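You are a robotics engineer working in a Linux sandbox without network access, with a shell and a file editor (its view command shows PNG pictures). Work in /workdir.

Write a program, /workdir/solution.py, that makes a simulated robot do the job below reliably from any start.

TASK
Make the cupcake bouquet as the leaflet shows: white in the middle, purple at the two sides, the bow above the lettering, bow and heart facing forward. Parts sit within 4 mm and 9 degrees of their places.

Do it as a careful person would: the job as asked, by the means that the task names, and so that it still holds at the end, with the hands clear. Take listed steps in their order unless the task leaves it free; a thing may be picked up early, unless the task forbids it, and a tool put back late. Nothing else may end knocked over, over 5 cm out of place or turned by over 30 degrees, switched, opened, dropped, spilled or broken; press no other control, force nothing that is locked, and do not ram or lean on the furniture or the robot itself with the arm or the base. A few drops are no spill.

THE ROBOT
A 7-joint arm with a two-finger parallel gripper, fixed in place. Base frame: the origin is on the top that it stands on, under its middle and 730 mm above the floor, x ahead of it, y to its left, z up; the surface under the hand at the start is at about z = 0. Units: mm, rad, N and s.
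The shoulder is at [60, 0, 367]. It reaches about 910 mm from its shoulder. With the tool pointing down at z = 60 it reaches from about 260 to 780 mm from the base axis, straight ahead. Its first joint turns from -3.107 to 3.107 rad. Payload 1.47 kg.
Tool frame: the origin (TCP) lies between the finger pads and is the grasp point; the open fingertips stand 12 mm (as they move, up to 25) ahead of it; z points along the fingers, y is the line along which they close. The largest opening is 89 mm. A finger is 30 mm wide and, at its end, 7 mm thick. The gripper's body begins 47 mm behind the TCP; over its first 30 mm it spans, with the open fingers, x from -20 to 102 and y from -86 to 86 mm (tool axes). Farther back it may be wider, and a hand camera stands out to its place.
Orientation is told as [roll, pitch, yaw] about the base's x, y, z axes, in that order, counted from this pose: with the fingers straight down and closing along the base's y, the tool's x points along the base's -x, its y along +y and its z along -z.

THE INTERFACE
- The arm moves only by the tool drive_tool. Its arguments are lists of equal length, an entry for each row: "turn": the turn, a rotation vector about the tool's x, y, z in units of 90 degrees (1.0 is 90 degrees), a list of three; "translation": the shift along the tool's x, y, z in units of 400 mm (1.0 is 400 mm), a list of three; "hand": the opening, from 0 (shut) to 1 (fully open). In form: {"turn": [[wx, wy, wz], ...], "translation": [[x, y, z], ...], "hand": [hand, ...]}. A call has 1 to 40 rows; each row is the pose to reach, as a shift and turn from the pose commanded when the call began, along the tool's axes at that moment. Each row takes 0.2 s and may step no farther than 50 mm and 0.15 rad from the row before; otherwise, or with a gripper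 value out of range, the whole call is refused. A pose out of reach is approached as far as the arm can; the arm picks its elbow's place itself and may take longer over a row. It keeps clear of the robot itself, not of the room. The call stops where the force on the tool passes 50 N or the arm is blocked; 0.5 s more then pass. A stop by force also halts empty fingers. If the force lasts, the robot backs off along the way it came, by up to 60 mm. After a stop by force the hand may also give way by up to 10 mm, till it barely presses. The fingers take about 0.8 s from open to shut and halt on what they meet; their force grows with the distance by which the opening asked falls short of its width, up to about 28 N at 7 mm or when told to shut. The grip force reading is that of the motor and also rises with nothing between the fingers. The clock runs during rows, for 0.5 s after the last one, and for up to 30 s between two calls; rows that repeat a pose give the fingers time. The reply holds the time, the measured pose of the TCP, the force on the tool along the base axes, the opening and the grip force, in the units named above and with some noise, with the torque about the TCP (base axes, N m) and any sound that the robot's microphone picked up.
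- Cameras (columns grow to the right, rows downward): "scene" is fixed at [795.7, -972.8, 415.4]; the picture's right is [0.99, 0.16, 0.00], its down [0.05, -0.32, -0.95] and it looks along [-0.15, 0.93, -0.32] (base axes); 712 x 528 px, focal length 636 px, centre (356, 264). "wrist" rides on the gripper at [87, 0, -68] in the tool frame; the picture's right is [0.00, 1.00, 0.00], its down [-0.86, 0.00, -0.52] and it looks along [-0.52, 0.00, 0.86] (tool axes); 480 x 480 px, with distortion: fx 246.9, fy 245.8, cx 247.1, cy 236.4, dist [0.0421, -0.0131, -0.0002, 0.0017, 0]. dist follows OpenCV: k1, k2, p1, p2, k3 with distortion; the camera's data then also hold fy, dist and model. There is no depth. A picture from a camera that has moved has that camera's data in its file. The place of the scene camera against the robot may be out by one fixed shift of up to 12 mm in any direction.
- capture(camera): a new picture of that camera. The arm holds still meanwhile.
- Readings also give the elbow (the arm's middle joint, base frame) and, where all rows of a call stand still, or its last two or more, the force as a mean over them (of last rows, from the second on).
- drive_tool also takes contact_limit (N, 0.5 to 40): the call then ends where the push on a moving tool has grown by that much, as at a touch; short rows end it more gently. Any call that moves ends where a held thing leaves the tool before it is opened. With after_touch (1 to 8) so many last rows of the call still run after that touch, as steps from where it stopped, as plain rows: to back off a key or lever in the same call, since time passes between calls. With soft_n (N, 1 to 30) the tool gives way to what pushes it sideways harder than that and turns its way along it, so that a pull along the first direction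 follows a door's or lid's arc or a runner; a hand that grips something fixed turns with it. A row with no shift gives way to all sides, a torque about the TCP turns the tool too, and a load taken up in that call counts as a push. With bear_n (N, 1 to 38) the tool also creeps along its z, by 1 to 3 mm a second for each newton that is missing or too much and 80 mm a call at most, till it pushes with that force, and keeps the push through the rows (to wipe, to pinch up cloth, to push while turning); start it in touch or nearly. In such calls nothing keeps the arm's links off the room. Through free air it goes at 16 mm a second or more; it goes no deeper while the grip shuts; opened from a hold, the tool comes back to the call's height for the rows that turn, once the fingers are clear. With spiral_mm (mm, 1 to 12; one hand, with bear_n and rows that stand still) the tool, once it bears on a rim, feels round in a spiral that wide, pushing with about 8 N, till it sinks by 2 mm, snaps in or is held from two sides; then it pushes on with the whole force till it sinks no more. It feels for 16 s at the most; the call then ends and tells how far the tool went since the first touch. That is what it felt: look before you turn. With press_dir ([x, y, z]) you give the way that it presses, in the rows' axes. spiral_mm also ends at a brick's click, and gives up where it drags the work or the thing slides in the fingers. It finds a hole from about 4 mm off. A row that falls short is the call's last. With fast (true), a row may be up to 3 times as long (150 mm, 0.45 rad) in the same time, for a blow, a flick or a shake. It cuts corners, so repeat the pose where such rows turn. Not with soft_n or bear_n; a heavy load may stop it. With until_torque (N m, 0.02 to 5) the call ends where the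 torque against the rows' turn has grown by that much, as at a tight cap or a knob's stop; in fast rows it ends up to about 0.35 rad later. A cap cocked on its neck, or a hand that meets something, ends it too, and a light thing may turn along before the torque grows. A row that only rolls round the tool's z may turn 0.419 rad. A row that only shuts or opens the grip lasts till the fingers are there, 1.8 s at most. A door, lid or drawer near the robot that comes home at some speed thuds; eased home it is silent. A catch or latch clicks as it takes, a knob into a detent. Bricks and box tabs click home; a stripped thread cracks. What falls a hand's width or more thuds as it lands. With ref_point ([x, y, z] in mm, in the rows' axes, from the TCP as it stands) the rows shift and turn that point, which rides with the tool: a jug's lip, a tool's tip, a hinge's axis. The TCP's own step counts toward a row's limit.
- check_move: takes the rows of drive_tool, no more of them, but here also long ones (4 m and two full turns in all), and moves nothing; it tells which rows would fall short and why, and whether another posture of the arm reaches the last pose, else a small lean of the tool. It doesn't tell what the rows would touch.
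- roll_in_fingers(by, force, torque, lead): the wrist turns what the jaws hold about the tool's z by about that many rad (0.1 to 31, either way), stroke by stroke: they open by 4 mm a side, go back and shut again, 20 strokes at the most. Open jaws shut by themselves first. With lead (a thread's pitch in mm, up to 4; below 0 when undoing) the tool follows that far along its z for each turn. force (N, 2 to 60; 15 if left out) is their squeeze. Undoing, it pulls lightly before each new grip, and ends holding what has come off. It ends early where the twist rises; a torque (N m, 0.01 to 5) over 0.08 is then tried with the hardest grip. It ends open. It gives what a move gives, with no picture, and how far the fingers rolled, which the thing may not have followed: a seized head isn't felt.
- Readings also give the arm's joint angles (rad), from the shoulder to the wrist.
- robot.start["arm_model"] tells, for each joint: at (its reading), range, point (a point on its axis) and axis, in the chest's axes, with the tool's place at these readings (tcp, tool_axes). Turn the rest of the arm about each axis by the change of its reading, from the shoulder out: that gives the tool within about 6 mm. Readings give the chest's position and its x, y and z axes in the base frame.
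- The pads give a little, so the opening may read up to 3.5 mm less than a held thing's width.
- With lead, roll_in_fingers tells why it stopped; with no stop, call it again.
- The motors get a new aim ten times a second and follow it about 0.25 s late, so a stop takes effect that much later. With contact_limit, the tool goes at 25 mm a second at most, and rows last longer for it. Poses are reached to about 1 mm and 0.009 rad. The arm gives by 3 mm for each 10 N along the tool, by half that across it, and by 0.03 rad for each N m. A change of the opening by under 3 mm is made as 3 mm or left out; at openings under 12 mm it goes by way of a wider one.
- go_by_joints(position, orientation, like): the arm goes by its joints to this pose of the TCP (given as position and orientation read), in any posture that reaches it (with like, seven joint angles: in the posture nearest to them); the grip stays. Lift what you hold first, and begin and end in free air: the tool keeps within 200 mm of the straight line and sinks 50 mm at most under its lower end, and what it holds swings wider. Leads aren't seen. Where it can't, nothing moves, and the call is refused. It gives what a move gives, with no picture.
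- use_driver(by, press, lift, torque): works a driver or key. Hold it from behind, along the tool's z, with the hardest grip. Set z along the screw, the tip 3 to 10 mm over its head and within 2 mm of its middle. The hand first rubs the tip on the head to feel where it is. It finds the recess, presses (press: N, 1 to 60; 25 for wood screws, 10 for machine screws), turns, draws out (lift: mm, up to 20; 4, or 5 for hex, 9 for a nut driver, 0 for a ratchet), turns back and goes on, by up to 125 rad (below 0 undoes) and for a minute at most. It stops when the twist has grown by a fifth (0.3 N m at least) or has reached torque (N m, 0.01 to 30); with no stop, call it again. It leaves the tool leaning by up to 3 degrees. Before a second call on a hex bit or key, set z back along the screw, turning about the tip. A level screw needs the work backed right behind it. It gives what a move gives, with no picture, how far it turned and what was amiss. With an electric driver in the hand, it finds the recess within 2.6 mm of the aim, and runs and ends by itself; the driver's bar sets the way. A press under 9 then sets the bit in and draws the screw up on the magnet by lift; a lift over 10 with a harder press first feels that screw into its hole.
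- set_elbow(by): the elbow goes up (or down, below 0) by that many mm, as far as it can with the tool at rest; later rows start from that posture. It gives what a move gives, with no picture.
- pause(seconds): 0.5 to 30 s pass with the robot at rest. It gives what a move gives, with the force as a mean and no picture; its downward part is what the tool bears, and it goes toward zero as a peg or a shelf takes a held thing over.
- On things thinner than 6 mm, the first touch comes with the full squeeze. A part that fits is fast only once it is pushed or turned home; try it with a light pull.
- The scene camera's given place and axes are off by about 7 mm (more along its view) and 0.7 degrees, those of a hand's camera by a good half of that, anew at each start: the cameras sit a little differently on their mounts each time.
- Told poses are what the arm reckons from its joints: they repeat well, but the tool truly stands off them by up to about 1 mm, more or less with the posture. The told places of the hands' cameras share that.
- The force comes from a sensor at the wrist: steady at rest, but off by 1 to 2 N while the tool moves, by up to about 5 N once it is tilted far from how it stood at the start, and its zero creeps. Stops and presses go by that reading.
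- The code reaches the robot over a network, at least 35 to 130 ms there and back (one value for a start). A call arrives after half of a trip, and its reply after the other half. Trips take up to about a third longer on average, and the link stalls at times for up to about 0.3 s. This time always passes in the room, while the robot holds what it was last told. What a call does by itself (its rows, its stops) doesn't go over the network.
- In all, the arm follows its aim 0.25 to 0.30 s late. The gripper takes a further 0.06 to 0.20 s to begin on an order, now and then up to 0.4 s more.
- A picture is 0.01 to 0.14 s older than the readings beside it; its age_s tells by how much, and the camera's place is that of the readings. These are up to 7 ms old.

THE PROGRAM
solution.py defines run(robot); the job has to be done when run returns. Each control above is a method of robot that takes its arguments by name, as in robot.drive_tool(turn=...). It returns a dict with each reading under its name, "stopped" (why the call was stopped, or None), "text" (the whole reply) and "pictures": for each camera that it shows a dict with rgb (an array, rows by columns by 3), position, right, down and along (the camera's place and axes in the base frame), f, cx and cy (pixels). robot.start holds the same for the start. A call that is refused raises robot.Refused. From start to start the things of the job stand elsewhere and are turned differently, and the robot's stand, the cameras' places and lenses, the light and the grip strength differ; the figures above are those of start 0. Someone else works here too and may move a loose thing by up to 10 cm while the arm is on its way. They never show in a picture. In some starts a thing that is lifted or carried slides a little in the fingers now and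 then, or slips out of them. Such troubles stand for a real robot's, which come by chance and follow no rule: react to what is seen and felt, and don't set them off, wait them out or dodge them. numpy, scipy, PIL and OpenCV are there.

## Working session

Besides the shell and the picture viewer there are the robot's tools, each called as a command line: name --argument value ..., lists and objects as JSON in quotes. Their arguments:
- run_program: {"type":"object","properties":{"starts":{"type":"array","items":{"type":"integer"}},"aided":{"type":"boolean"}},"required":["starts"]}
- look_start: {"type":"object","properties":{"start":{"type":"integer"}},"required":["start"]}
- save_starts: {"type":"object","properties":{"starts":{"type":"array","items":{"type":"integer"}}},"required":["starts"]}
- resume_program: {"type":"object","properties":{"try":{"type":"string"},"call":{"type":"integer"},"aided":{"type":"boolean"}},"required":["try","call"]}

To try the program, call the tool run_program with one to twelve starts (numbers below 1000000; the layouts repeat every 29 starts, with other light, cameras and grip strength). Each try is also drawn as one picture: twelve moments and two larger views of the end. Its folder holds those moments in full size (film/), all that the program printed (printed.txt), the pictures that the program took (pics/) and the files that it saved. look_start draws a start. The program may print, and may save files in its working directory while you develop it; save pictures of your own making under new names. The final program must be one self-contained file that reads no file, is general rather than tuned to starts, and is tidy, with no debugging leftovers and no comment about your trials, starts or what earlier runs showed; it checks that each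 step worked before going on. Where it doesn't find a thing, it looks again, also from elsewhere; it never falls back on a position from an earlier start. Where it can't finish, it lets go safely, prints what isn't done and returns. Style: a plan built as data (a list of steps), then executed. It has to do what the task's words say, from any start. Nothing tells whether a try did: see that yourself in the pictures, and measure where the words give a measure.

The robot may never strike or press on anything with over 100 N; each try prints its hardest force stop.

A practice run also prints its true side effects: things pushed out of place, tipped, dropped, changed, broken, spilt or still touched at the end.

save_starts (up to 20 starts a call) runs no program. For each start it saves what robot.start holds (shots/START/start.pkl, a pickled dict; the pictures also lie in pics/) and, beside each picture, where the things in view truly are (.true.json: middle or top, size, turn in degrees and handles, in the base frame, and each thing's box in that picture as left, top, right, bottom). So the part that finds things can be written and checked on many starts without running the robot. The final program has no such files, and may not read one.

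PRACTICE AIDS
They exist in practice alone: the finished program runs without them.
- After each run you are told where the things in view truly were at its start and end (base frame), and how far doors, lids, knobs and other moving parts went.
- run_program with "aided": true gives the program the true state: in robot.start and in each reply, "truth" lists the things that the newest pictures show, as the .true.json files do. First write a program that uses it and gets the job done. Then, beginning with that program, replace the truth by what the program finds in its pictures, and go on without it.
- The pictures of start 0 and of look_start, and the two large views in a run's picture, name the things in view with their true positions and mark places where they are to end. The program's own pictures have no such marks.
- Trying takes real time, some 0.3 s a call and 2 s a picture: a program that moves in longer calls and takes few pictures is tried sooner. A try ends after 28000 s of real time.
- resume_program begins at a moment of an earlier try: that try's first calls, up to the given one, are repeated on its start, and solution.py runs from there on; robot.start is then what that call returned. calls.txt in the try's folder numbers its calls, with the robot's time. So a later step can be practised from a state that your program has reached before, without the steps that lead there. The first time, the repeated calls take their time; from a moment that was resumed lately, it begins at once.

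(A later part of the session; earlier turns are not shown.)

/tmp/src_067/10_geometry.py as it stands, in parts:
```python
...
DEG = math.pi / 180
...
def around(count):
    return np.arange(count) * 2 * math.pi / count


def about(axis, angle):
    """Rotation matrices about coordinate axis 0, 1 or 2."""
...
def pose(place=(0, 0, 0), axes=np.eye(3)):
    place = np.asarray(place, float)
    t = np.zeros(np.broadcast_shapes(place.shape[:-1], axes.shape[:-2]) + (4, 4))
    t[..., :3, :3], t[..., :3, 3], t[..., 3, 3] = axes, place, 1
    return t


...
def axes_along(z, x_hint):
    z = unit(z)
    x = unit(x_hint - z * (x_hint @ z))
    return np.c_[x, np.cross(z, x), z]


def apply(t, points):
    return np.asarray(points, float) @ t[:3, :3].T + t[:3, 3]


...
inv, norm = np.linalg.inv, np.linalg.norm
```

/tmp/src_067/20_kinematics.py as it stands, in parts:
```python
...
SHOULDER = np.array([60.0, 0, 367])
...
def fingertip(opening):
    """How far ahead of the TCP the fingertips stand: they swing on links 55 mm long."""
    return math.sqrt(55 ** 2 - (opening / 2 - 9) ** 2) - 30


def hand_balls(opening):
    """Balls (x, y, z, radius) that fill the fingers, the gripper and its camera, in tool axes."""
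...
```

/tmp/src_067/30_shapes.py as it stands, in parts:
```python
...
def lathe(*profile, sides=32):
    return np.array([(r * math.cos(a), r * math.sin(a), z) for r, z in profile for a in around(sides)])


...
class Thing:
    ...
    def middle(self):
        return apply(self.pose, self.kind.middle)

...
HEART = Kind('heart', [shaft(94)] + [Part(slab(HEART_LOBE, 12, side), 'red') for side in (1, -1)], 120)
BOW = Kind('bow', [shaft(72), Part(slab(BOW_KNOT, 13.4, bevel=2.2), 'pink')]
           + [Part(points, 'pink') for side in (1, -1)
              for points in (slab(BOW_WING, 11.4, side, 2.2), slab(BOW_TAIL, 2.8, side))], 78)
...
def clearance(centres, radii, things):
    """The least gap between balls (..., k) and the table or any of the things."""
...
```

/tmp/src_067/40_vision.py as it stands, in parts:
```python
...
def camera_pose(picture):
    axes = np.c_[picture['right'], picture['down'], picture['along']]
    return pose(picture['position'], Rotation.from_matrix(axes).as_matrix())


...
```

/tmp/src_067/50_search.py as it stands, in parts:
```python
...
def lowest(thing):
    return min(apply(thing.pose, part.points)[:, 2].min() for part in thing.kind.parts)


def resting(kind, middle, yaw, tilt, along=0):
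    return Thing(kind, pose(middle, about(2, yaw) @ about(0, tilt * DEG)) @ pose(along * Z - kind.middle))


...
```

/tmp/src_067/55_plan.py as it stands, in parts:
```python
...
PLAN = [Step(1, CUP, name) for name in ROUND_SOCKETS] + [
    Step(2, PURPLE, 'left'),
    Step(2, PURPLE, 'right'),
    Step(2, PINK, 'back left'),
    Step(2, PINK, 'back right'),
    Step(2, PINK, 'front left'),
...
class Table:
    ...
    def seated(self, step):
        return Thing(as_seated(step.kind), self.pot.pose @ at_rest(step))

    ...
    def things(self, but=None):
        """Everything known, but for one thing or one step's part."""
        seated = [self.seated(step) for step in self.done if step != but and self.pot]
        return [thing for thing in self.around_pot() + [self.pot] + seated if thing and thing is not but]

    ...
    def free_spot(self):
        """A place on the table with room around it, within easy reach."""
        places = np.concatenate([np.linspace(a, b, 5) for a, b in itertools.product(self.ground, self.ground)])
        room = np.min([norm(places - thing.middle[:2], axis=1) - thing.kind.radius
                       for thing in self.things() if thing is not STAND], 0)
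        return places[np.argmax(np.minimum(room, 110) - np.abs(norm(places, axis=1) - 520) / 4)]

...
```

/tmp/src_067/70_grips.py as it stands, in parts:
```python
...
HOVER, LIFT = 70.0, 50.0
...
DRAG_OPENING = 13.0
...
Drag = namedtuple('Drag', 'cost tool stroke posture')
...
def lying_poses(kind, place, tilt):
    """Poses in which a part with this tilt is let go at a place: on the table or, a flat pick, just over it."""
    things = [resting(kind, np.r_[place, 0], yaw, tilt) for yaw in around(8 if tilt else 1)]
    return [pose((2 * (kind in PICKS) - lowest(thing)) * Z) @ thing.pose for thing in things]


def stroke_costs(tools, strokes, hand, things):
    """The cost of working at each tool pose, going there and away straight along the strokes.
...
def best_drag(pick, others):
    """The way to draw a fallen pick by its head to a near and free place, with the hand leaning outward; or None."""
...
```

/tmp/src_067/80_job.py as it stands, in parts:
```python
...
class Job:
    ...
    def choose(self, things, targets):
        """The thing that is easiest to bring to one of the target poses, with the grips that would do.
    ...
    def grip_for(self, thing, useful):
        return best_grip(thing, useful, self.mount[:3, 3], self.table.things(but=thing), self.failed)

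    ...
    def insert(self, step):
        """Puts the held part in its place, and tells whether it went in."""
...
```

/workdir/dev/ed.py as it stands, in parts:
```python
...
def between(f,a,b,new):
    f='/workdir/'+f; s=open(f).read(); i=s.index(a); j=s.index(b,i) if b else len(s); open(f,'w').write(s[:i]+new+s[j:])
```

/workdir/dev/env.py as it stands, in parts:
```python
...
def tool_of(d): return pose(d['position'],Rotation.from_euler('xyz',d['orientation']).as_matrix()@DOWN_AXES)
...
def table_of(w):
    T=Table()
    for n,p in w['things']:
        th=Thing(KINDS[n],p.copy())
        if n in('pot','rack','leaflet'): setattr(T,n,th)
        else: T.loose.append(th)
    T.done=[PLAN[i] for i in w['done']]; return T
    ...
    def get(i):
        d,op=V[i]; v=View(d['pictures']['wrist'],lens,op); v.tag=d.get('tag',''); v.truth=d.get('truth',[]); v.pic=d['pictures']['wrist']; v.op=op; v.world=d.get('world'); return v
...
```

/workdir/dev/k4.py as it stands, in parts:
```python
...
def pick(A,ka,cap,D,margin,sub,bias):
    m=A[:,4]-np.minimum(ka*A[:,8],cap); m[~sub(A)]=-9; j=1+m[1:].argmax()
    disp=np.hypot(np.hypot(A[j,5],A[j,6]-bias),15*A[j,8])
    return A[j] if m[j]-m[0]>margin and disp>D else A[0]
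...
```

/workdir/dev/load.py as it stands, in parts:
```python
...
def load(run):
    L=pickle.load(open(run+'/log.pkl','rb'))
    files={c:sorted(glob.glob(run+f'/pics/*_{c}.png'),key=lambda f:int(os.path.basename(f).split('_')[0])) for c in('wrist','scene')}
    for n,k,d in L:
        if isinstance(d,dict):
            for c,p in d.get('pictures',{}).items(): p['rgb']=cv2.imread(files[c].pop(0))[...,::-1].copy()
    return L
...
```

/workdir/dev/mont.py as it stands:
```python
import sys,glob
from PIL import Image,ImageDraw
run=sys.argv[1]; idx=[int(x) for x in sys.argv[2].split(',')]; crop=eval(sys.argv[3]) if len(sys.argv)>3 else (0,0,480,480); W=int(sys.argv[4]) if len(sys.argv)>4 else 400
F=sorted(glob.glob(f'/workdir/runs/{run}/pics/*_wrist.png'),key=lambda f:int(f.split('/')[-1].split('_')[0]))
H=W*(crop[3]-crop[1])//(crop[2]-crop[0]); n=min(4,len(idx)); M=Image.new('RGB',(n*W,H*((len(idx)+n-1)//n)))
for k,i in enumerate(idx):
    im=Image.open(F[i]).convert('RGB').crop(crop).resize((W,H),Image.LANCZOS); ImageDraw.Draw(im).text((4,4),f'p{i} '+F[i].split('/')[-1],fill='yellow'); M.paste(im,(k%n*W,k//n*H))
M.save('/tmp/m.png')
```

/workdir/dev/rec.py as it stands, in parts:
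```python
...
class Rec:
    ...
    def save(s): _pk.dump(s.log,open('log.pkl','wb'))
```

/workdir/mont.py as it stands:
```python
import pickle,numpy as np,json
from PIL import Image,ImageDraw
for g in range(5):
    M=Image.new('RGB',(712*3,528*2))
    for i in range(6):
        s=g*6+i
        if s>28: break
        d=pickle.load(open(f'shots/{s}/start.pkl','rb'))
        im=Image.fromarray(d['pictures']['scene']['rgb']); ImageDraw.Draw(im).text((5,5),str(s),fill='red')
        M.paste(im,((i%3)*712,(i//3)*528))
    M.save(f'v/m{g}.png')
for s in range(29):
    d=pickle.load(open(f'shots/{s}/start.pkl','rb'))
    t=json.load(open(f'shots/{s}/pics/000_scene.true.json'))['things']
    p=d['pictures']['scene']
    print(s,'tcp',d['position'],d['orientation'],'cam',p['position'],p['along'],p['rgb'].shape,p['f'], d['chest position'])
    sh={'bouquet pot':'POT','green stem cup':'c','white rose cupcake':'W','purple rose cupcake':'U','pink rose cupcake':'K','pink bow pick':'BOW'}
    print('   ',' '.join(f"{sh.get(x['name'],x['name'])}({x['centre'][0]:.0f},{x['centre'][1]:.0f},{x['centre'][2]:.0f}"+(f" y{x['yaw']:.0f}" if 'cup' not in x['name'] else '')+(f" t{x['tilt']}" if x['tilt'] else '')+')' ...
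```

View /tmp/m1.png

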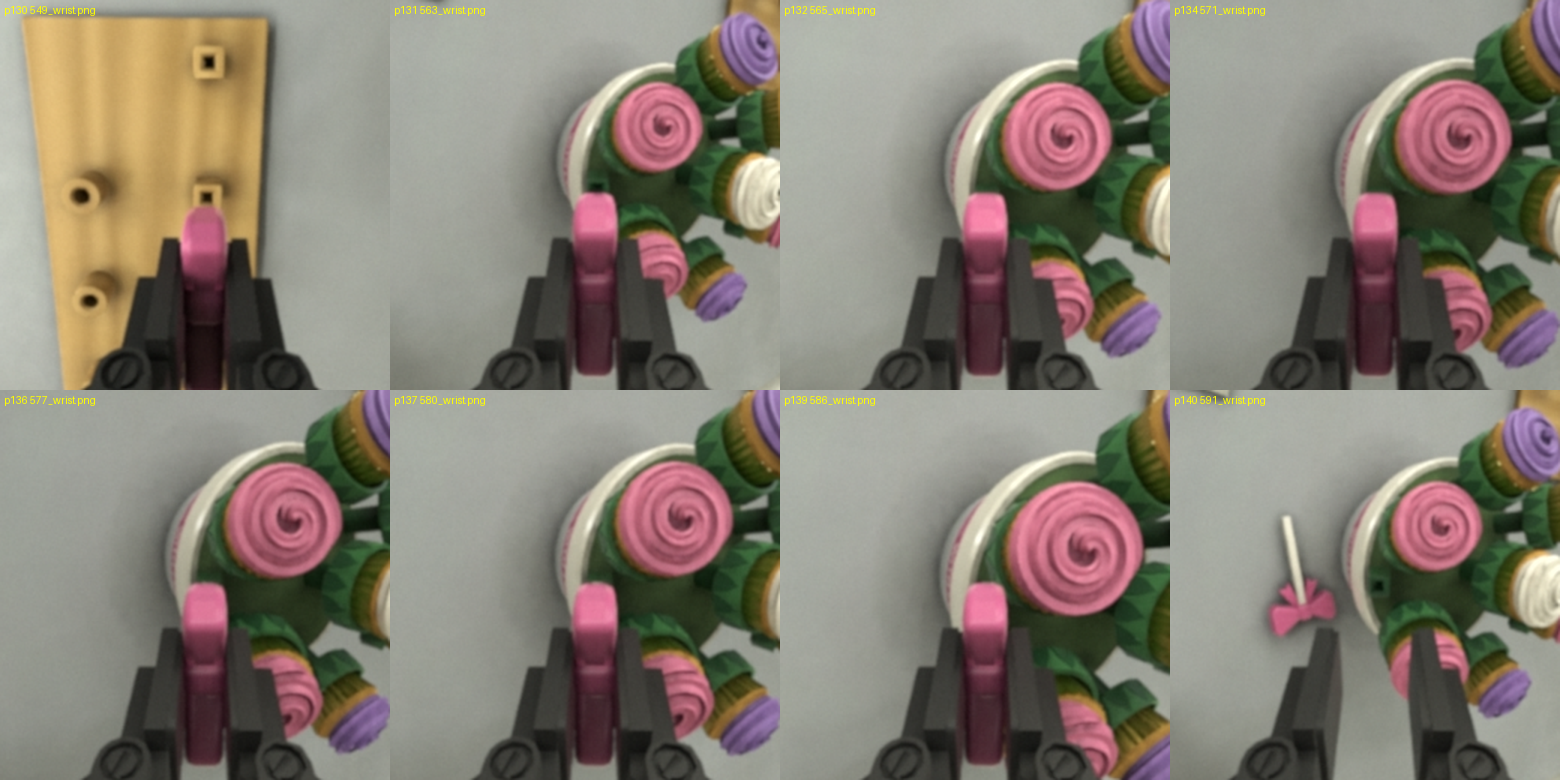

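View /tmp/m.png

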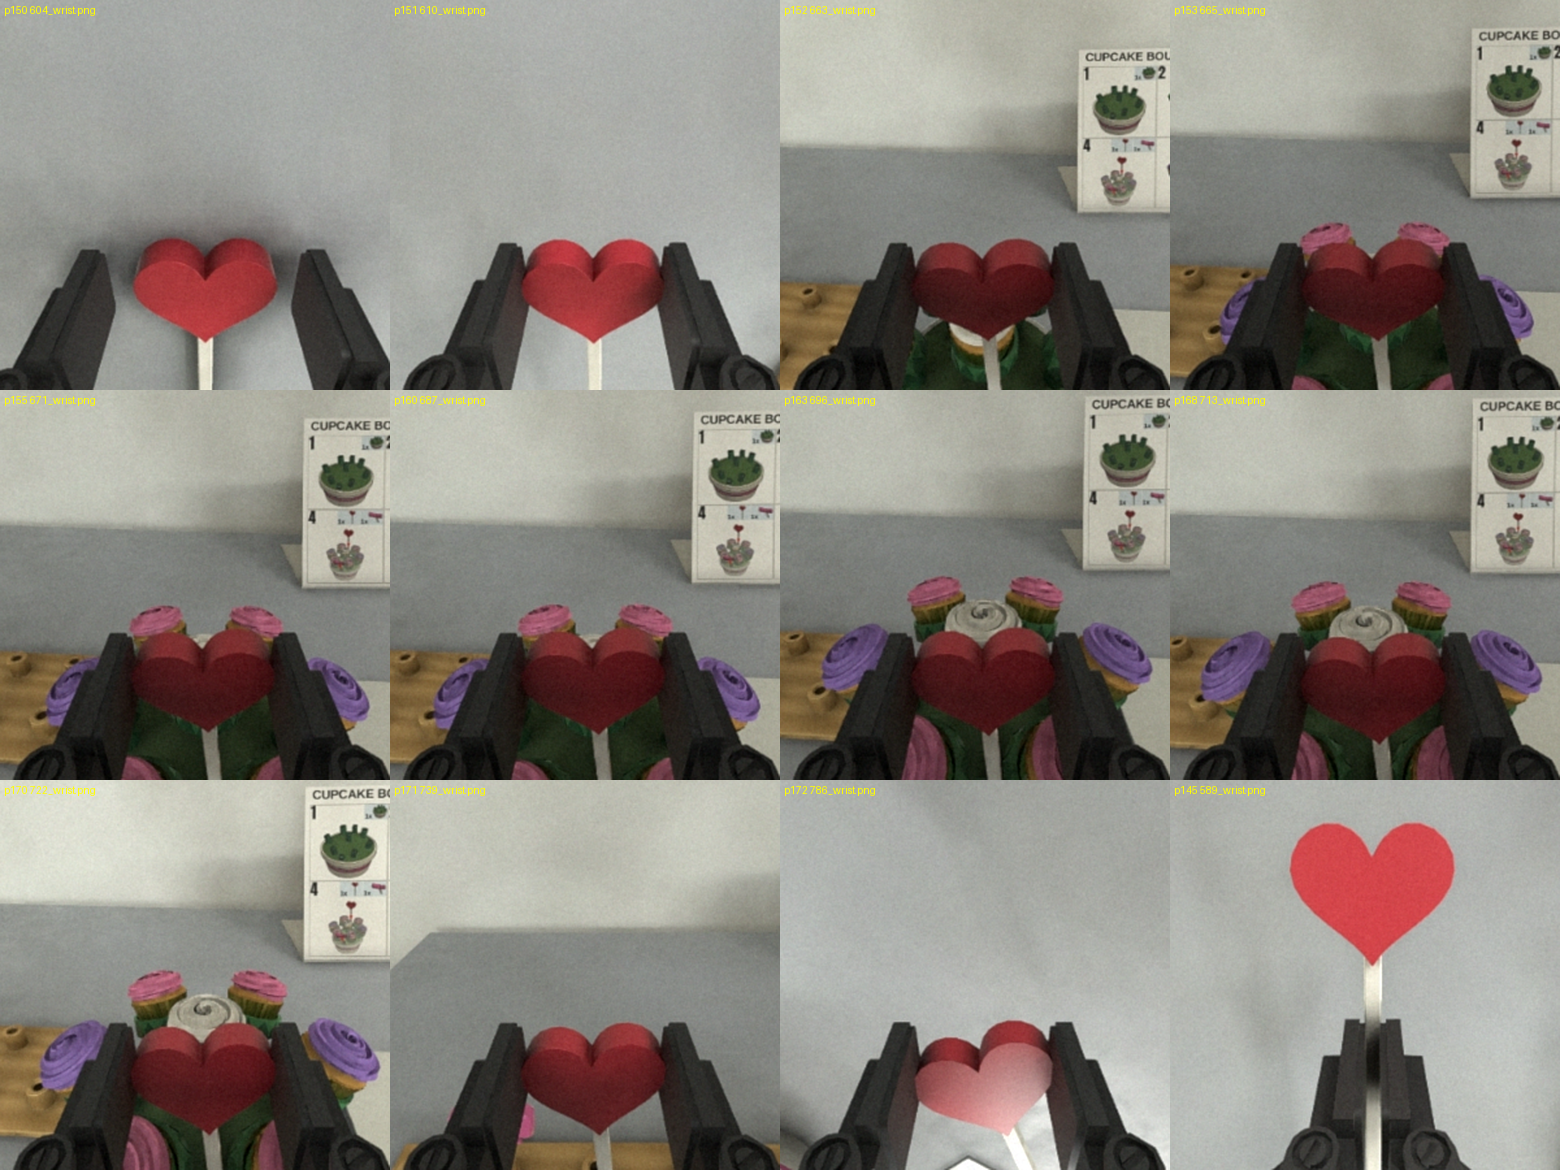

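```bash
cd /workdir && ls -t dev/*.py | head -8; grep -l "NO DRAG" dev/*.py; cat $(grep -l "NO DRAG" dev/*.py | tail -1); cat dev/env.py dev/load.py dev/ed.py; sed -n '80,160p' src/55_plan.py; cat dev/snip_drag2.py
```

```text
dev/mont.py
dev/calls.py
dev/x2.py
dev/y6.py
dev/x4.py
dev/x1.py
dev/snip_drag2.py
dev/snip_drag.py
dev/y6.py
from y2 import *
R=pickle.load(open("/tmp/res.pkl","rb")); I=[i for i,c in enumerate(cases) if c["kind"] in("heart","bow") and R[i]=="none"]
def ok(J,T,t,c):
    d=J.choose([t],[T.seated(PLAN[c['step']]).pose])
    if d.thing: return 'direct'
    rests=lying_poses(t.kind,T.free_spot(),90); rests=[at for at in rests if J.grip_for(Thing(t.kind,at),d.useful)] or rests
    return 'aside' if J.choose([t],rests).thing else None
def g(i):
    c=cases[i]; J,T,t=job_of(c); s=f"{i} {c['kind']} z{c['z']:.0f} r{norm(t.middle[:2]-(60,0)):.0f}"
    r=ok(J,T,t,c)
    if r: return s+" at once "+r
    for k in range(3):
        d=best_drag(t,T.things(but=t))
        if not d: return s+' NO DRAG'
        t.pose=pose(d.stroke)@t.pose; s+=f" ({norm(d.stroke):.0f})->r{norm(t.middle[:2]-(60,0)):.0f}"
        r=ok(J,T,t,c)
        if r: return s+' '+r
    return s+' FAIL'
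with Pool(2) as P: print('\n'.join(P.map(g,I,1)))
import sys,glob,time,os; sys.path.insert(0,'/workdir/dev')
os.environ['OMP_NUM_THREADS']=os.environ['OPENBLAS_NUM_THREADS']='1'
from load import *
for _f in sorted(glob.glob('/workdir/src/*.py')): exec(compile(open(_f).read(),_f,'exec'))
cv2.setNumThreads(1)
def tool_of(d): return pose(d['position'],Rotation.from_euler('xyz',d['orientation']).as_matrix()@DOWN_AXES)
def views_of(run,cal=True):
    L=load(run); d=L[0][2]; mount=inv(tool_of(d))@camera_pose(d['pictures']['wrist']); op=89; V=[]
    if cal is False: lens=lens_from_fingers([p for t,p in shots(L)[:6]],mount)
    else:
        lens=Lens(d['pictures']['wrist'],mount); lens.error=pickle.load(open('/workdir/v/cal.pkl','rb'))[run][0] if cal is True else cal
    for n,k,d in L:
        if not isinstance(d,dict): continue
        op=d.get('opening',op)
        if 'wrist' in d.get('pictures',{}):
            v=View(d['pictures']['wrist'],lens,op); v.tag=d.get('tag',''); v.truth=d.get('truth',[]); v.pic=d['pictures']['wrist']; v.op=op; V.append(v)
    return lens,V
def draw(v,things,c=None,half=100,k=3,others=[],reach=2,edges=True,gain=1.3):
    u=v.project(np.asarray(c if c is not None else things[0].middle,float)) if half<240 else np.array([240,240.])
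    M=np.array([[k,0,-(u[0]-half)*k],[0,k,-(u[1]-half)*k]],float)
    im=cv2.warpAffine(v.pic['rgb']/v.lens.cast*gain+(v.free==0)[...,None]*np.array([0,0,50]),M,(int(2*half*k),)*2,flags=cv2.INTER_CUBIC); im=np.clip(im,0,255).astype(np.uint8)
    def dots(P,col,s):
        for x,y in P@M[:,:2].T+M[:,2]:
            if 0<=x<im.shape[1]-1 and 0<=y<im.shape[0]-1: im[int(y):int(y)+s,int(x):int(x)+s]=col
    for t in things:
        e=find_edges(v,t,[o for o in list(things)+list(others) if o is not t],reach)
        if edges: dots(e.pixels[e.found],(255,255,0),2)
        dots(v.project(apply(t.pose,e.points)),(255,0,0) if t.kind.name not in('heart','bow','pink cupcake') else (0,0,255),2)
    return im
def true_things(V,name): 
    out={}
    for v in V:
        for t in v.truth:
            if name in t['name']: out[tuple(np.round(np.array(t['centre'][:2])/1).tolist())]=t
    res=[]
    for t in out.values():
        if all(norm(np.subtract(t['centre'],r['centre']))>8 for r in res): res.append(t)
    return res
RUNS=sorted(glob.glob('/workdir/runs/00[78]*'))
_LOG=open(os.devnull,'w')
KINDS={k.name:k for k in (POT,RACK,LEAFLET,CUP,HEART,BOW)+CUPCAKES}
def table_of(w):
    T=Table()
    for n,p in w['things']:
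        th=Thing(KINDS[n],p.copy())
        if n in('pot','rack','leaflet'): setattr(T,n,th)
        else: T.loose.append(th)
    T.done=[PLAN[i] for i in w['done']]; return T
def job_views(run):
    L=load(run); d=L[0][2]; mount=inv(tool_of(d))@camera_pose(d['pictures']['wrist']); op=89; V={}
    lens=Lens(d['pictures']['wrist'],mount)
    for i,(n,k,d) in enumerate(L):
        if not isinstance(d,dict): continue
        op=d.get('opening',op)
        if 'wrist' in d.get('pictures',{}):
            w=d.get('world')
            if w and w['error'] is not None: lens.error=w['error']
            V[i]=(d,op)
    def get(i):
        d,op=V[i]; v=View(d['pictures']['wrist'],lens,op); v.tag=d.get('tag',''); v.truth=d.get('truth',[]); v.pic=d['pictures']['wrist']; v.op=op; v.world=d.get('world'); return v
    get.all={i:d.get('tag','') for i,(d,op) in V.items()}; get.L=L; get.lens=lens
    return get
import pickle,glob,cv2,numpy as np,sys,json,os
sys.path.insert(0,'/workdir/dev')
from sheet import sheet
np.set_printoptions(precision=2,suppress=True,linewidth=170)
def load(run):
    L=pickle.load(open(run+'/log.pkl','rb'))
    files={c:sorted(glob.glob(run+f'/pics/*_{c}.png'),key=lambda f:int(os.path.basename(f).split('_')[0])) for c in('wrist','scene')}
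    for n,k,d in L:
        if isinstance(d,dict):
            for c,p in d.get('pictures',{}).items(): p['rgb']=cv2.imread(files[c].pop(0))[...,::-1].copy()
    return L
def shots(L): return [(d.get('tag',''),d['pictures']['wrist']) for n,k,d in L if isinstance(d,dict) and 'wrist' in d.get('pictures',{})]
if __name__=='__main__':
    S=shots(load(sys.argv[1])); idx=[i for i in eval(sys.argv[2]) if i<len(S)]
    sheet([S[i][1]['rgb'] for i in idx],int(sys.argv[3]),'/workdir/v/s.png',float(sys.argv[4]),[f'{i%len(S)} {S[i][0]}' for i in idx])
def sub(f,*pairs):
    f='/workdir/'+f; s=open(f).read()
    for a,b in zip(pairs[::2],pairs[1::2]):
        assert a in s,(f,a); s=s.replace(a,b)
    open(f,'w').write(s)
def between(f,a,b,new):
    f='/workdir/'+f; s=open(f).read(); i=s.index(a); j=s.index(b,i) if b else len(s); open(f,'w').write(s[:i]+new+s[j:])
        """Takes in what a set of views from above shows, and seeks what is missing."""
        self.update_pot(views)
        for thing in [thing for thing in self.loose + [self.rack] if thing]:
            seeing = [view for view in views if view.shows(thing.middle)]
            others = self.things(but=thing)
            if len(seeing) > 1 and evidence(thing, seeing, others) < 0.25 or self.gone(thing, views, others):
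                self.forget(thing)
        for kind in (CUP, LEAFLET, PURPLE, PINK, HEART, BOW, RACK, WHITE):
            if kind is LEAFLET:
                self.leaflet = find_leaflet(views, self.things(but=self.leaflet)) or self.leaflet
            elif kind is RACK:
                self.rack = self.rack or find_fixture(RACK, views, self.things())
            else:
                self.loose += find_parts(kind, self.missing(held)[kind], views, self.things())
        for kind in self.missing(held) if self.pot and self.ground else ():
            self.search_pot(kind, [view for view in views if view.shows(self.pot.middle)])
        self.ground = self.ground or [thing.middle[:2] for thing in self.loose]
        if self.rack:
            self.orient_rack()

    def orient_rack(self):
        """The picks stand at the rack's -x end, and face the way that it does."""
        picks = [thing for thing in self.loose if thing.kind in PICKS]
        if picks and all(apply(inv(self.rack.pose), pick.middle)[0] > 50 for pick in picks):
            self.rack.pose = self.rack.pose @ turn(2, math.pi)
        for pick in picks:
            if pick.pose[:3, 0] @ self.rack.pose[:3, 0] < 0:
                pick.pose = pick.pose @ turn(2, math.pi)

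    def pot_stands_at(self, at, views):
        """Whether the views show the pot, and on the whole what has been put on it, at this pose."""
        seated = [Thing(step.kind, at @ at_rest(step)) for step in self.done]
        bare = evidence(Thing(POT, at), views, self.around_pot() + seated)
        return bare + evidence(Thing(self.bouquet(), at), views, self.around_pot()) > 2 * FAINT

    def update_pot(self, views):
        seeing = [view for view in views if not self.pot or view.shows(self.pot.middle)]
        if seeing and not (self.pot and self.pot_stands_at(self.pot.pose, seeing)):
            found = find_fixture(POT, views, self.around_pot(), self.bouquet())
            self.pot = Thing(POT, found.pose) if found else self.pot
        if seeing:
            self.pot_gone = not self.pot or self.gone(self.pot, seeing, self.things(but=self.pot))

    def search_pot(self, kind, views):
        """Seeks a part that has come down on the pot; if that happens to be its place, the step is done."""
        stages = {step.stage for step in PLAN if step.kind is kind}
        vacant = [step for step in PLAN if step not in self.done and step.stage in stages]
        if not vacant or len(views) < 2:
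            return
        known = self.things()
        found = [best_fit([self.seated(step._replace(kind=kind)) for step in vacant], views, known, LOOSE, 10)]
        found += [settle(kind, at[:3, 3], views, known, floor) for floor in (80, 115)
                  for at in candidates(kind, views, known, 3, floor) if norm((at - self.pot.pose)[:2, 3]) < 110]
        thing, score = max(found, key=lambda pair: pair[1])
        print('   on pot NOTE', kind.name, score, apply(inv(self.pot.pose), thing.middle), thing.axis, file=_LOG)
        if score > LIKELY:
            steps = [step for step in vacant if step.kind is kind and in_place(thing, self.seated(step))]
            self.done.append(steps[0]) if steps else self.loose.append(Thing(kind, thing.pose))

    def refine(self, things, views):
        for thing in filter(None, things):
            seeing = [view for view in views if view.shows(thing.middle)]
            nearest = sorted(seeing, key=lambda view: norm(view.eye - thing.middle))[:5]
            thing.pose = fit(thing, nearest, self.things(but=thing), FLAT if thing is self.rack else LOOSE / 3, 4).pose

    def free_spot(self):
        """A place on the table with room around it, within easy reach."""
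        places = np.concatenate([np.linspace(a, b, 5) for a, b in itertools.product(self.ground, self.ground)])
        room = np.min([norm(places - thing.middle[:2], axis=1) - thing.kind.radius
                       for thing in self.things() if thing is not STAND], 0)
        return places[np.argmax(np.minimum(room, 110) - np.abs(norm(places, axis=1) - 520) / 4)]

    def forget(self, thing):
        if thing is self.rack:
            self.rack = None
        else:
            self.loose.remove(thing)

_bg=best_grip
def best_grip(thing,*a): return None if thing.tilt>1 else _bg(thing,*a)
def draw_in(self,pick):
    arm=self.arm
    for j,(F,n,lean,op) in enumerate([(3,40,1,13),(8,40,1,13),(8,15,1,13),(1.5,40,1,13),(5,40,0.5,0),(5,40,1.5,0)]):
        outward=about(2,bearing(pick.middle))@X; stroke=np.array([-60.,-100,0])*(1 if pick.middle[1]>-460 else -1)
        tool=pose(pick.middle+9*Z,axes_along(outward*lean-Z,Z))@pose((15,0,-fingertip(op)))
        arm.grip(op); q=postures([pose(HOVER*Z)@tool])[0]
        if not np.isfinite(q[0]) or clearance(*robot_balls(postures([tool,pose(stroke)@tool]),hand_balls(op)),self.table.things(but=pick)).min()<2: print('NOTE skip',file=_LOG); continue
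        self.go(q); arm.slide(tool,pace=4,contact_limit=3); arm.bear(-Z,bear_n=F); ax=arm.tool[:3,:3]; z0=arm.tool[2,3]
        arm.drive(np.linspace(0,np.r_[stroke@ax,0,0,0],n+1)[1:],arm.asked,press_dir=(-Z@ax).tolist(),bear_n=F); arm.aim=arm.tool; f=_REC[0].log[-1][2]['force']; z1=arm.tool[2,3]
        self.withdraw(Z,HOVER); self.table.forget(pick); self.stand_back(); arm.grip(89); self.table.update(self.views_of(np.r_[(pick.middle+stroke/2)[:2],40],300,20,3))
        new=[t for t in self.table.loose if t.kind is pick.kind][0]
        print('NOTE drag',F,n,lean,op,stroke,new.middle-pick.middle,pick.axis,new.axis,f,z1-z0,file=_LOG); pick=new; pick.pose=pose((6-pick.middle[2])*Z)@pick.pose
    raise self.robot.Refused('done')
Job.draw_in=draw_in
```

```bash
cd /workdir && grep -n "^def \|^class \|    def " src/40_vision.py src/50_search.py src/20_kinematics.py src/10_geometry.py | cut -c1-150; sed -n '/^def fit/,/^def best_fit/p' src/40_vision.py src/50_search.py | head -90; sed -n '/^def hand_balls/,/^def hand_at/p' src/20_kinematics.py; nproc
```

```text
src/40_vision.py:11:def ramp(x, zero, one):
src/40_vision.py:15:def likeness(rgb, colour):
src/40_vision.py:31:def camera_pose(picture):
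src/40_vision.py:36:class Lens:
src/40_vision.py:39:    def __init__(self, picture, mount):
src/40_vision.py:51:    def project(self, camera, points, error=None):
src/40_vision.py:66:def gripper_shapes(opening):
src/40_vision.py:77:def sample(image, pixels, smooth=True):
src/40_vision.py:83:class View:
src/40_vision.py:86:    def __init__(self, picture, lens, opening=None):
src/40_vision.py:96:    def project(self, points, error=None):
src/40_vision.py:99:    def paint(self, canvas, points, value):
src/40_vision.py:109:    def shows(self, point):
src/40_vision.py:112:    def without(self, things):
src/40_vision.py:122:    def layers(self, thing, others):
src/40_vision.py:151:def outline(view, thing, part):
src/40_vision.py:165:def edge_strength(profiles, colour):
src/40_vision.py:177:def find_edges(view, thing, others, reach):
src/40_vision.py:207:def misses(edges, at, error=None):
src/40_vision.py:213:def fit(thing, views, others, spread, reach, frame=None, calibrate=False):
src/40_vision.py:226:    def placed(x):
src/40_vision.py:229:    def residuals(x):
src/40_vision.py:257:def coverage(thing, views, others):
src/40_vision.py:280:def support(thing, views, others):
src/40_vision.py:291:def evidence(thing, views, others):
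src/40_vision.py:296:def lens_from_fingers(pictures, mount):
src/50_search.py:37:def consensus(views, colour, height):
src/50_search.py:51:def candidates(kind, views, known, count, floor=0):
src/50_search.py:72:def best_fit(starts, views, others, spread, reach, frame=None):
src/50_search.py:77:def lowest(thing):
src/50_search.py:81:def resting(kind, middle, yaw, tilt, along=0):
src/50_search.py:85:def fallen(kind, place, views):
src/50_search.py:87:    def shown(images, blur, points):
src/50_search.py:101:def settle(kind, place, views, others, floor=0):
src/50_search.py:103:    def shifted(thing, by):
src/50_search.py:106:    def best_coloured(things, count, least):
src/50_search.py:138:def orient_pot(pot, views, others):
src/50_search.py:147:def leaflet_misfit(at, views):
src/50_search.py:163:def find_leaflet(views, known):
src/50_search.py:164:    def placed(at, x):
src/50_search.py:177:def find_fixture(kind, views, known, shape=None):
src/50_search.py:191:def find_parts(kind, count, views, known):
src/20_kinematics.py:16:def forward(q):
src/20_kinematics.py:27:def joint_solutions(tools, samples):
src/20_kinematics.py:54:def joint_room(q):
src/20_kinematics.py:59:def awkwardness(q):
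src/20_kinematics.py:66:def postures(tools, near=None, samples=90):
src/20_kinematics.py:80:def fingertip(opening):
src/20_kinematics.py:85:def hand_balls(opening):
src/20_kinematics.py:98:def hand_at(tools, hand):
src/20_kinematics.py:103:def robot_balls(q, hand):
src/10_geometry.py:27:def unit(v):
src/10_geometry.py:32:def wrap(angle):
src/10_geometry.py:36:def around(count):
src/10_geometry.py:40:def about(axis, angle):
src/10_geometry.py:52:def pose(place=(0, 0, 0), axes=np.eye(3)):
src/10_geometry.py:59:def turn(axis, angle):
src/10_geometry.py:63:def twist(vector):
src/10_geometry.py:68:def untwist(t):
src/10_geometry.py:72:def axes_along(z, x_hint):
src/10_geometry.py:78:def apply(t, points):
src/10_geometry.py:82:def angle_between(a, b):
src/10_geometry.py:86:def apart(a, b):
def fit(thing, views, others, spread, reach, frame=None, calibrate=False):
    """The thing, moved so that its outlines lie on the edges in the views.

    `spread` tells how far it may be off, as a shift and a turn in its own axes or those of `frame`.
    With `calibrate`, the errors of the lens are estimated along with it.
    """
    if not views:
        return thing
    lens = views[0].lens
    pivot = pose(thing.kind.middle, np.eye(3) if frame is None else (inv(thing.pose) @ frame)[:3, :3])
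    state, error = np.zeros(15 if calibrate else 6), lens.error
    certainty = np.eye(len(state))

    def placed(x):
        return thing.pose @ pivot @ twist(x[:6] * spread) @ inv(pivot)

    def residuals(x):
        return misses(edges, placed(x), error + lens.doubt @ x[6:] if calibrate else None)

    for _ in range(14):
        edges = [find_edges(view, Thing(thing.kind, placed(state)), others, reach) for view in views]
        miss = residuals(state)
        if len(miss) < 8:
            break
        slopes = np.stack([(residuals(state + 0.01 * step) - miss) * 100 for step in np.eye(len(state))], 1)
        change, left = np.zeros(len(state)), miss
        for _ in range(5):
            noise = max(0.4, 0.15 * reach, 1.5 * np.median(np.abs(left)))
            weighted = slopes.T / (4 * (noise ** 2 + left ** 2))
            certainty = weighted @ slopes + np.eye(len(state))
            change = -np.linalg.solve(certainty, weighted @ miss + state)
            left = miss + slopes @ change
        state = state + change
        if calibrate:
            lens.error = error + lens.doubt @ state[6:]
        moved = np.abs(left - miss).mean()
        if moved < 0.05 and reach < 2:
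            break
        reach *= 0.85 if moved > 1 else 0.5
    if calibrate:
        lens.doubt = lens.doubt @ np.linalg.cholesky(inv(certainty)[6:, 6:])
    return Thing(thing.kind, placed(state))


def coverage(thing, views, others):
    """From 0 to 1, how well a thing's visible surface shows each of its colours, and that surface in mm2."""
    matched, area = Counter(), Counter()
    for view in views:
        pixel = (norm(thing.middle - view.eye) / view.lens.focal[0]) ** 2
        canvas = view.layers(thing, others)
        inner = np.flatnonzero(cv2.erode(canvas, np.ones((3, 3))) > 1)
        labels, pixels = canvas.ravel()[inner], view.rgb.reshape(-1, 3)[inner]
        for label in np.unique(labels):
            colour = thing.kind.parts[label - 2].colour
            if colour:
                colour = colour.replace('hollow', 'green')
                match = likeness(pixels[labels == label], colour)
                matched[colour] += match.sum() * pixel
                area[colour] += len(match) * pixel
    if not area:
        return 0, 0
    if thing.kind.name in (PINK.name, PURPLE.name):
        matched['golden'] = max(matched['golden'], area['golden'] / 4)  # foil may mirror the grey table instead
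    shares = [(matched[colour] + 1) / (area[colour] + 5) for colour in area]
    return np.exp(np.average(np.log(shares), weights=np.sqrt(list(area.values())))), sum(area.values())


def support(thing, views, others):
    """The share of a thing's visible outline that lies on edges in the views."""
    hits = sought = 0
    for view in views:
        edges = find_edges(view, thing, others, 2)
        tolerance = 0.8 * max(1, view.lens.focal[0] / norm(thing.middle - view.eye))
        hits += np.exp(-0.5 * (misses([edges], thing.pose) / tolerance) ** 2).sum()
        sought += len(edges.found)
    return hits / (sought + 3)


def evidence(thing, views, others):
    """From 0 to 1, how well the views bear out that the thing is there."""
    return support(thing, views, others) * coverage(thing, views, others)[0]


def lens_from_fingers(pictures, mount):
    """A lens corrected so that the fully open fingers show where they really are."""
    trials = []
    for picture in pictures:
        lens = Lens(pictures[0], mount)
        view = View(picture, lens)
        fingers = fit(Thing(FINGERS, view.tool), [view], [], (0.2, 0.2, 0.3, 0.003, 0.003, 0.003), 12, calibrate=True)
def hand_balls(opening):
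    """Balls (x, y, z, radius) that fill the fingers, the gripper and its camera, in tool axes."""
    half, tip = opening / 2, fingertip(opening)
    finger = [(x, half + 3.5, tip - back, 3.8) for x in (-11.5, -4, 4, 11.5) for back in (3.5, 10)]
    finger += [(x, half + 6.5, tip - back, 7.5) for x in (-8, 8) for back in (19, 31)]
    finger += [(x, half + 11, tip - 46, 11) for x in (-5, 5)]
    finger += [(0, half + 21, tip - 64, 12), (0, half + 32, tip - 85, 11)]
    side = finger + [(0, 31, -68, 24), (0, 40, -58, 14), (0, 22, -100, 31), (0, 15, -135, 37)]
    middle = [(0, 0, -68, 24), (-38, 0, -100, 22), (-38, 0, -120, 22), (93, 0, -78, 23),
              (68, 0, -104, 10), (50, 0, -122, 10), (0, 0, -175, 41), (0, 0, -215, 43), (0, 0, -255, 45)]
    return np.array(side + [(x, -y, z, r) for x, y, z, r in side] + middle, float)


def hand_at(tools, hand):
2
```

```bash
cd /workdir && cat dev/y2.py; cat > dev/z1.py <<'E'
from env import *
import pickle
def job_at(run,n):
    L=pickle.load(open(f'/workdir/runs/{run}/log.pkl','rb')); d=L[0][2]
    W=[d['world'] for nm,k,d in L if isinstance(d,dict) and d.get('world') and 'execute' in d['tag']]
    T=table_of([w for w in W if len(w['done'])==n][0]); T.ground=[b[:2,3] for a,b in W[0]['things'][3:]]; T.pot_gone=False
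    J=Job.__new__(Job); J.table=T; J.failed=[]; J.held=None; J.mount=inv(tool_of(d))@camera_pose(d['pictures']['wrist']); return J,T
def ok(J,T,t):
    step=[s for s in PLAN if s.kind is t.kind][0]
    d=J.choose([t],[T.seated(step).pose])
    if d.thing: return f'direct {d.cost:.0f}'
    rests=lying_poses(t.kind,T.free_spot(),90); rests=[at for at in rests if J.grip_for(Thing(t.kind,at),d.useful)] or rests
    return 'aside' if J.choose([t],rests).thing else None
def lay(T,kind,x,y,yaw):
    T.loose=[t for t in T.loose if t.kind is not kind]
    t=resting(kind,np.array([x,y,6.]),yaw*DEG,90); t.pose=pose(-lowest(t)*Z)@t.pose; T.loose.append(t); return t
if __name__=='__main__':
  for run,x,y,yaws in (('068_start189',301,40,(158,)),('068_start192',254,-459,(-77,103))):
    J,T=job_at(run,15)
    for yaw in yaws:
        t=lay(T,BOW,*(np.array([x,y])+(about(2,yaw*DEG)@X*32)[:2]),yaw); print(run,t.middle,t.axis,T.pot.middle,T.leaflet.middle,ok(J,T,t),best_drag(t,T.things(but=t)))
E
cd dev && python3 z1.py; python3 mont.py 067_start189 172,173,174 "(0,0,480,480)" 400; cp /tmp/m.png /tmp/m1.png;  python3 mont.py 067_start192 180,181,182 "(0,0,480,480)" 400; python3 -c "
from PIL import Image
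a,b=Image.open('/tmp/m1.png'),Image.open('/tmp/m.png'); M=Image.new('RGB',(1200,800)); M.paste(a,(0,0)); M.paste(b,(0,400)); M.save('/tmp/m.png')"
```

```text
exec(open('/workdir/dev/env.py').read())
from multiprocessing import Pool
cases=pickle.load(open('/tmp/cases.pkl','rb'))
def job_of(c):
    T=table_of(c['world']); T.ground=c['ground']; t=Thing(KINDS[c['kind']],c['pose'].copy()); T.loose.append(t)
    J=Job.__new__(Job); J.table=T; J.failed=[]; J.mount=pose((87,0,-68)); return J,T,t
def f(c):
    J,T,t=job_of(c); d=J.choose([t],[T.seated(PLAN[c['step']]).pose])
    if d.thing: return 'direct'
    for tilt in SET_DOWN[t.kind]:
        rests=lying_poses(t.kind,T.free_spot(),tilt); rests=[at for at in rests if J.grip_for(Thing(t.kind,at),d.useful)] or rests
        if J.choose([t],rests).thing: return 'aside'
    return 'none'
if __name__=='__main__':
    with Pool(2) as P: R=P.map(f,cases,4)
    pickle.dump(R,open('/tmp/res.pkl','wb'))
    C=Counter((c['kind'].split()[-1],c['tilt'],r) for c,r in zip(cases,R))
    for k in sorted({k[:2] for k in C}): print(k,[C[k+(r,)] for r in('direct','aside','none')])
068_start189 [271.33  51.99   6.7 ] [0.37 0.93 0.  ] [391.2  -34.58  79.52] [ 487.16 -360.78  130.  ] direct 46 None
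068_start192 [ 261.2  -490.18    6.7 ] [-0.97 -0.22  0.  ] [ 354.61 -438.48   81.31] [ -50.03 -666.23  130.  ] None None
068_start192 [ 246.8  -427.82    6.7 ] [0.97 0.22 0.  ] [ 354.61 -438.48   81.31] [ -50.03 -666.23  130.  ] aside None
```

View /tmp/m.png

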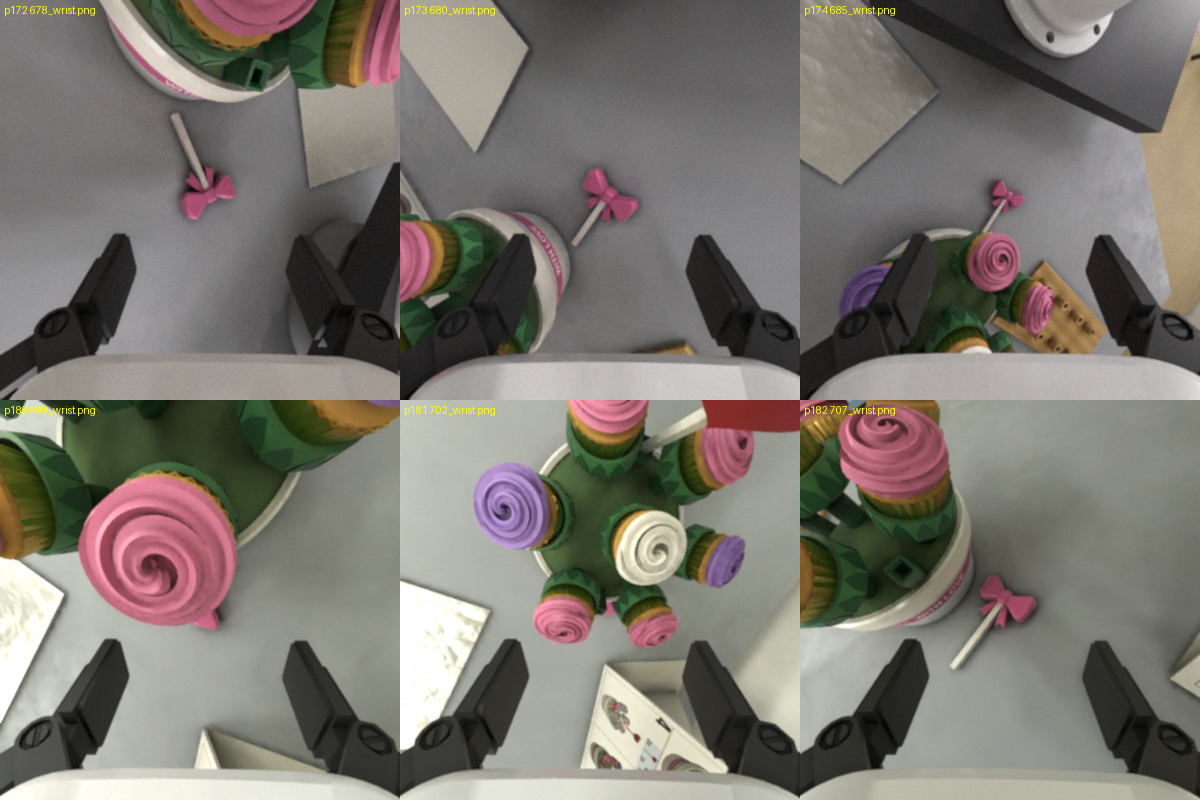

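```bash
cd /workdir && cat > dev/z2.py <<'E'
from z1 import *
from multiprocessing import Pool
runs=[os.path.basename(r) for r in sorted(glob.glob('/workdir/runs/05[678]*')+glob.glob('/workdir/runs/06[68]*')) if os.path.exists(r+'/log.pkl') and not open(r+'/printed.txt').read().strip()]
runs=list({int(r.split('start')[1])%29:r for r in runs}.values())
rng=np.random.default_rng(1)
cases=[('068_start189',BOW,None,(271,52,248)),('068_start192',BOW,None,(261,-490,13))]
for r in runs:
    for k in (BOW,BOW,HEART): cases.append((r,k,(rng.uniform(95,170),rng.normal(270 if k is BOW else 90,20),rng.uniform(0,360)),None))
def setup(i):
    run,kind,rel,ab=cases[i]; J,T=job_at(run,15 if kind is BOW else 14)
    if rel:
        for dy in range(0,360,30):
            p=apply(T.pot.pose,about(2,rel[1]*DEG)@X*rel[0]); t=lay(T,kind,p[0],p[1],rel[2]+dy)
            if clearance(apply(t.pose,np.vstack([q.points for q in kind.parts]))+2*Z,0,T.things(but=t))>0: break
        else: return None
    else: t=lay(T,kind,*ab)
    return J,T,t
def g(i):
    S=setup(i)
    if not S: return f'{i} skip'
    J,T,t=S; t0=time.process_time()
    s=f"{i} {t.kind.name} r{norm(t.middle[:2]-(60,0)):.0f} d{norm((t.middle-T.pot.middle)[:2]):.0f}"
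    r=ok(J,T,t)
    if r: return s+" "+r
    for k in range(3):
        t0=time.process_time(); d=best_drag(t,T.things(but=t)); s+=f' [{time.process_time()-t0:.1f}s]'
        if not d: return s+' NO DRAG'
        t.pose=pose(d.stroke)@t.pose; s+=f" ({norm(d.stroke):.0f})->r{norm(t.middle[:2]-(60,0)):.0f} d{norm((t.middle-T.pot.middle)[:2]):.0f}"
        r=ok(J,T,t)
        if r: return s+' '+r
    return s+' FAIL'
if __name__=='__main__':
    I=eval(sys.argv[1]) if len(sys.argv)>1 else range(len(cases))
    with Pool(2) as P: R=P.map(g,I,1)
    print(len(R)); print('\n'.join(r for r in R if '[' in r)); print(Counter(r.split()[4] for r in R if '[' not in r and 'skip' not in r))
E
cd dev && time python3 z2.py
```

```text
68
0 bow r217 d148 [0.2s] NO DRAG
1 bow r530 d107 [0.4s] NO DRAG
5 bow r278 d97 [0.2s] NO DRAG
8 bow r260 d110 [0.3s] NO DRAG
14 bow r537 d98 [0.3s] NO DRAG
17 bow r488 d133 [0.4s] (140)->r349 d202 direct 19
18 bow r512 d106 [0.4s] NO DRAG
20 bow r312 d109 [0.4s] NO DRAG
27 bow r483 d97 [0.3s] NO DRAG
33 bow r322 d95 [0.3s] NO DRAG
44 bow r201 d103 [0.3s] NO DRAG
58 heart r515 d152 [0.2s] NO DRAG
59 bow r322 d123 [0.4s] (140)->r248 d262 direct 25
63 bow r198 d118 [0.3s] NO DRAG
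67 heart r248 d104 [0.2s] NO DRAG
Counter({'aside': 29, 'direct': 21})
real	1m35.397s
user	2m56.335s
sys	0m8.396s
```

```bash
cd /workdir && python3 - <<'E'
import sys; sys.path.insert(0,'dev')
import ed
ed.between('src/70_grips.py','def best_drag',None,'''def best_drag(pick, others):
    """The way to draw a fallen pick by its head to a free place within easy reach; or None."""
    hand = hand_balls(DRAG_OPENING)
    head = apply(pick.pose, np.vstack([part.points for part in pick.kind.parts[1:]])) + 3 * Z
    strokes = lathe((50, 0), (90, 0), (140, 0), sides=24)
    strokes = strokes[clearance(head + np.linspace(0, strokes, 16)[1:, :, None], 0, others).min(0) > 0.5]
    ends = pick.middle + strokes
    crowding = (clearance((ends[:, None] + lathe((55, 0), (70, 110), sides=12))[:, :, None], 0, others) < 0).mean(1)
    later = np.abs(norm((ends - SHOULDER)[:, :2], axis=1) - 400) + 500 * crowding
    drags = []
    for lean, heading, roll in itertools.product((0.4, 0.8, 1.5), around(12), around(4)):
        axes = axes_along(about(2, heading) @ X * lean - Z, Z) @ about(2, roll)
        lowest_edge = -15 * math.cos(roll), (DRAG_OPENING / 2 + 7) * math.sin(roll), fingertip(DRAG_OPENING)
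        tool = pose(np.r_[pick.middle[:2], head[:, 2].max()] - axes @ lowest_edge, axes)
        costs, hovers = stroke_costs(np.tile(tool, (len(strokes), 1, 1)), [HOVER * Z, strokes], hand, others)
        costs += later + 20 * (roll > 0)
        drags += [Drag(costs[i], tool, strokes[i], hovers[i]) for i in np.flatnonzero(costs < np.inf)]
    return min(drags, key=lambda drag: drag.cost, default=None)
''')
E
grep -n "def around" -A2 src/10_geometry.py; cd dev && time python3 z2.py "[0,1,5,8,14,17,18,20,27,33,44,58,59,63,67]"; ls /tmp/cases.pkl /tmp/res.pkl && time python3 y6.py
```

```text
36:def around(count):
37-    return np.arange(count) * 2 * math.pi / count
38-
15
0 bow r217 d148 [3.7s] (140)->r310 d237 direct 23
1 bow r530 d107 [2.7s] NO DRAG
5 bow r278 d97 [2.3s] NO DRAG
8 bow r260 d110 [3.0s] (140)->r316 d232 aside
14 bow r537 d98 [2.3s] NO DRAG
17 bow r488 d133 [4.0s] (90)->r400 d185 direct 19
18 bow r512 d106 [2.8s] (140)->r410 d224 direct 20
20 bow r312 d109 [3.2s] (140)->r401 d183 aside
27 bow r483 d97 [2.2s] NO DRAG
33 bow r322 d95 [2.0s] NO DRAG
44 bow r201 d103 [2.3s] NO DRAG
58 heart r515 d152 [2.2s] (50)->r543 d150 aside
59 bow r322 d123 [3.8s] (140)->r413 d221 direct 22
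63 bow r198 d118 [2.4s] (140)->r276 d152 direct 45
67 heart r248 d104 [2.6s] NO DRAG
Counter()
/tmp/cases.pkl
/tmp/res.pkl
15 heart z0 r834 (140)->r714 direct
16 heart z0 r852 NO DRAG
19 bow z8 r750 (50)->r792 direct
39 bow z0 r804 (140)->r684 direct
55 heart z0 r661 at once aside
56 heart z0 r462 at once aside
74 heart z0 r861 NO DRAG
75 heart z8 r829 at once aside
78 bow z0 r606 at once aside
95 heart z8 r415 at once aside
100 bow z8 r678 at once aside
116 heart z8 r672 at once direct
117 heart z8 r704 at once aside
118 heart z8 r655 at once aside
120 bow z0 r759 (140)->r698 direct
142 bow z8 r347 at once direct
159 heart z0 r410 at once aside
160 heart z8 r802 (140)->r681 direct
161 bow z8 r784 (140)->r789 (140)->r650 direct
179 heart z0 r204 at once direct
180 heart z8 r357 at once aside
181 heart z8 r331 at once aside
200 heart z0 r790 (140)->r674 direct
201 heart z0 r828 (140)->r730 (140)->r619 direct
202 bow z0 r649 at once aside
221 heart z0 r454 at once aside
222 heart z8 r813 (140)->r721 direct
224 bow z0 r731 at once direct
242 heart z8 r638 at once aside
243 heart z0 r492 at once aside
244 heart z0 r678 at once aside
262 heart z8 r715 at once aside
264 heart z0 r716 at once aside
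267 bow z0 r784 (140)->r646 direct
282 heart z8 r747 at once aside
283 heart z0 r666 at once aside
284 heart z0 r838 (90)->r760 (140)->r645 direct
324 heart z0 r793 (140)->r749 (140)->r616 direct
326 heart z8 r679 at once aside
345 heart z0 r743 (140)->r692 direct
346 heart z0 r756 (140)->r735 (140)->r599 direct
347 heart z0 r818 (140)->r729 direct
366 heart z0 r567 at once aside
368 heart z0 r825 (140)->r720 aside
369 bow z8 r627 at once aside
371 bow z0 r413 at once aside
386 heart z0 r497 (140)->r383 direct
387 heart z8 r724 at once aside
388 heart z0 r341 at once aside
389 bow z0 r724 at once aside
407 heart z8 r752 NO DRAG
408 heart z8 r587 at once aside
409 bow z0 r683 at once aside
411 bow z0 r789 (140)->r683 direct
433 heart z8 r567 at once aside
434 heart z0 r456 at once aside
437 bow z8 r551 at once aside
455 heart z0 r838 (140)->r738 (140)->r625 direct
459 bow z8 r793 (140)->r689 direct
478 bow z8 r774 at once aside
499 heart z8 r681 (50)->r649 (50)->r671 NO DRAG
502 bow z0 r287 (90)->r376 (50)->r425 aside
520 heart z8 r332 at once aside
523 bow z8 r266 at once aside
538 heart z0 r700 at once aside
539 heart z0 r833 (50)->r810 direct
543 bow z8 r812 (50)->r772 direct
558 heart z8 r649 at once aside
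561 bow z0 r797 (140)->r694 direct
real	0m55.326s
user	1m44.468s
sys	0m3.451s

real	3m32.496s
user	6m38.547s
sys	0m17.975s
```

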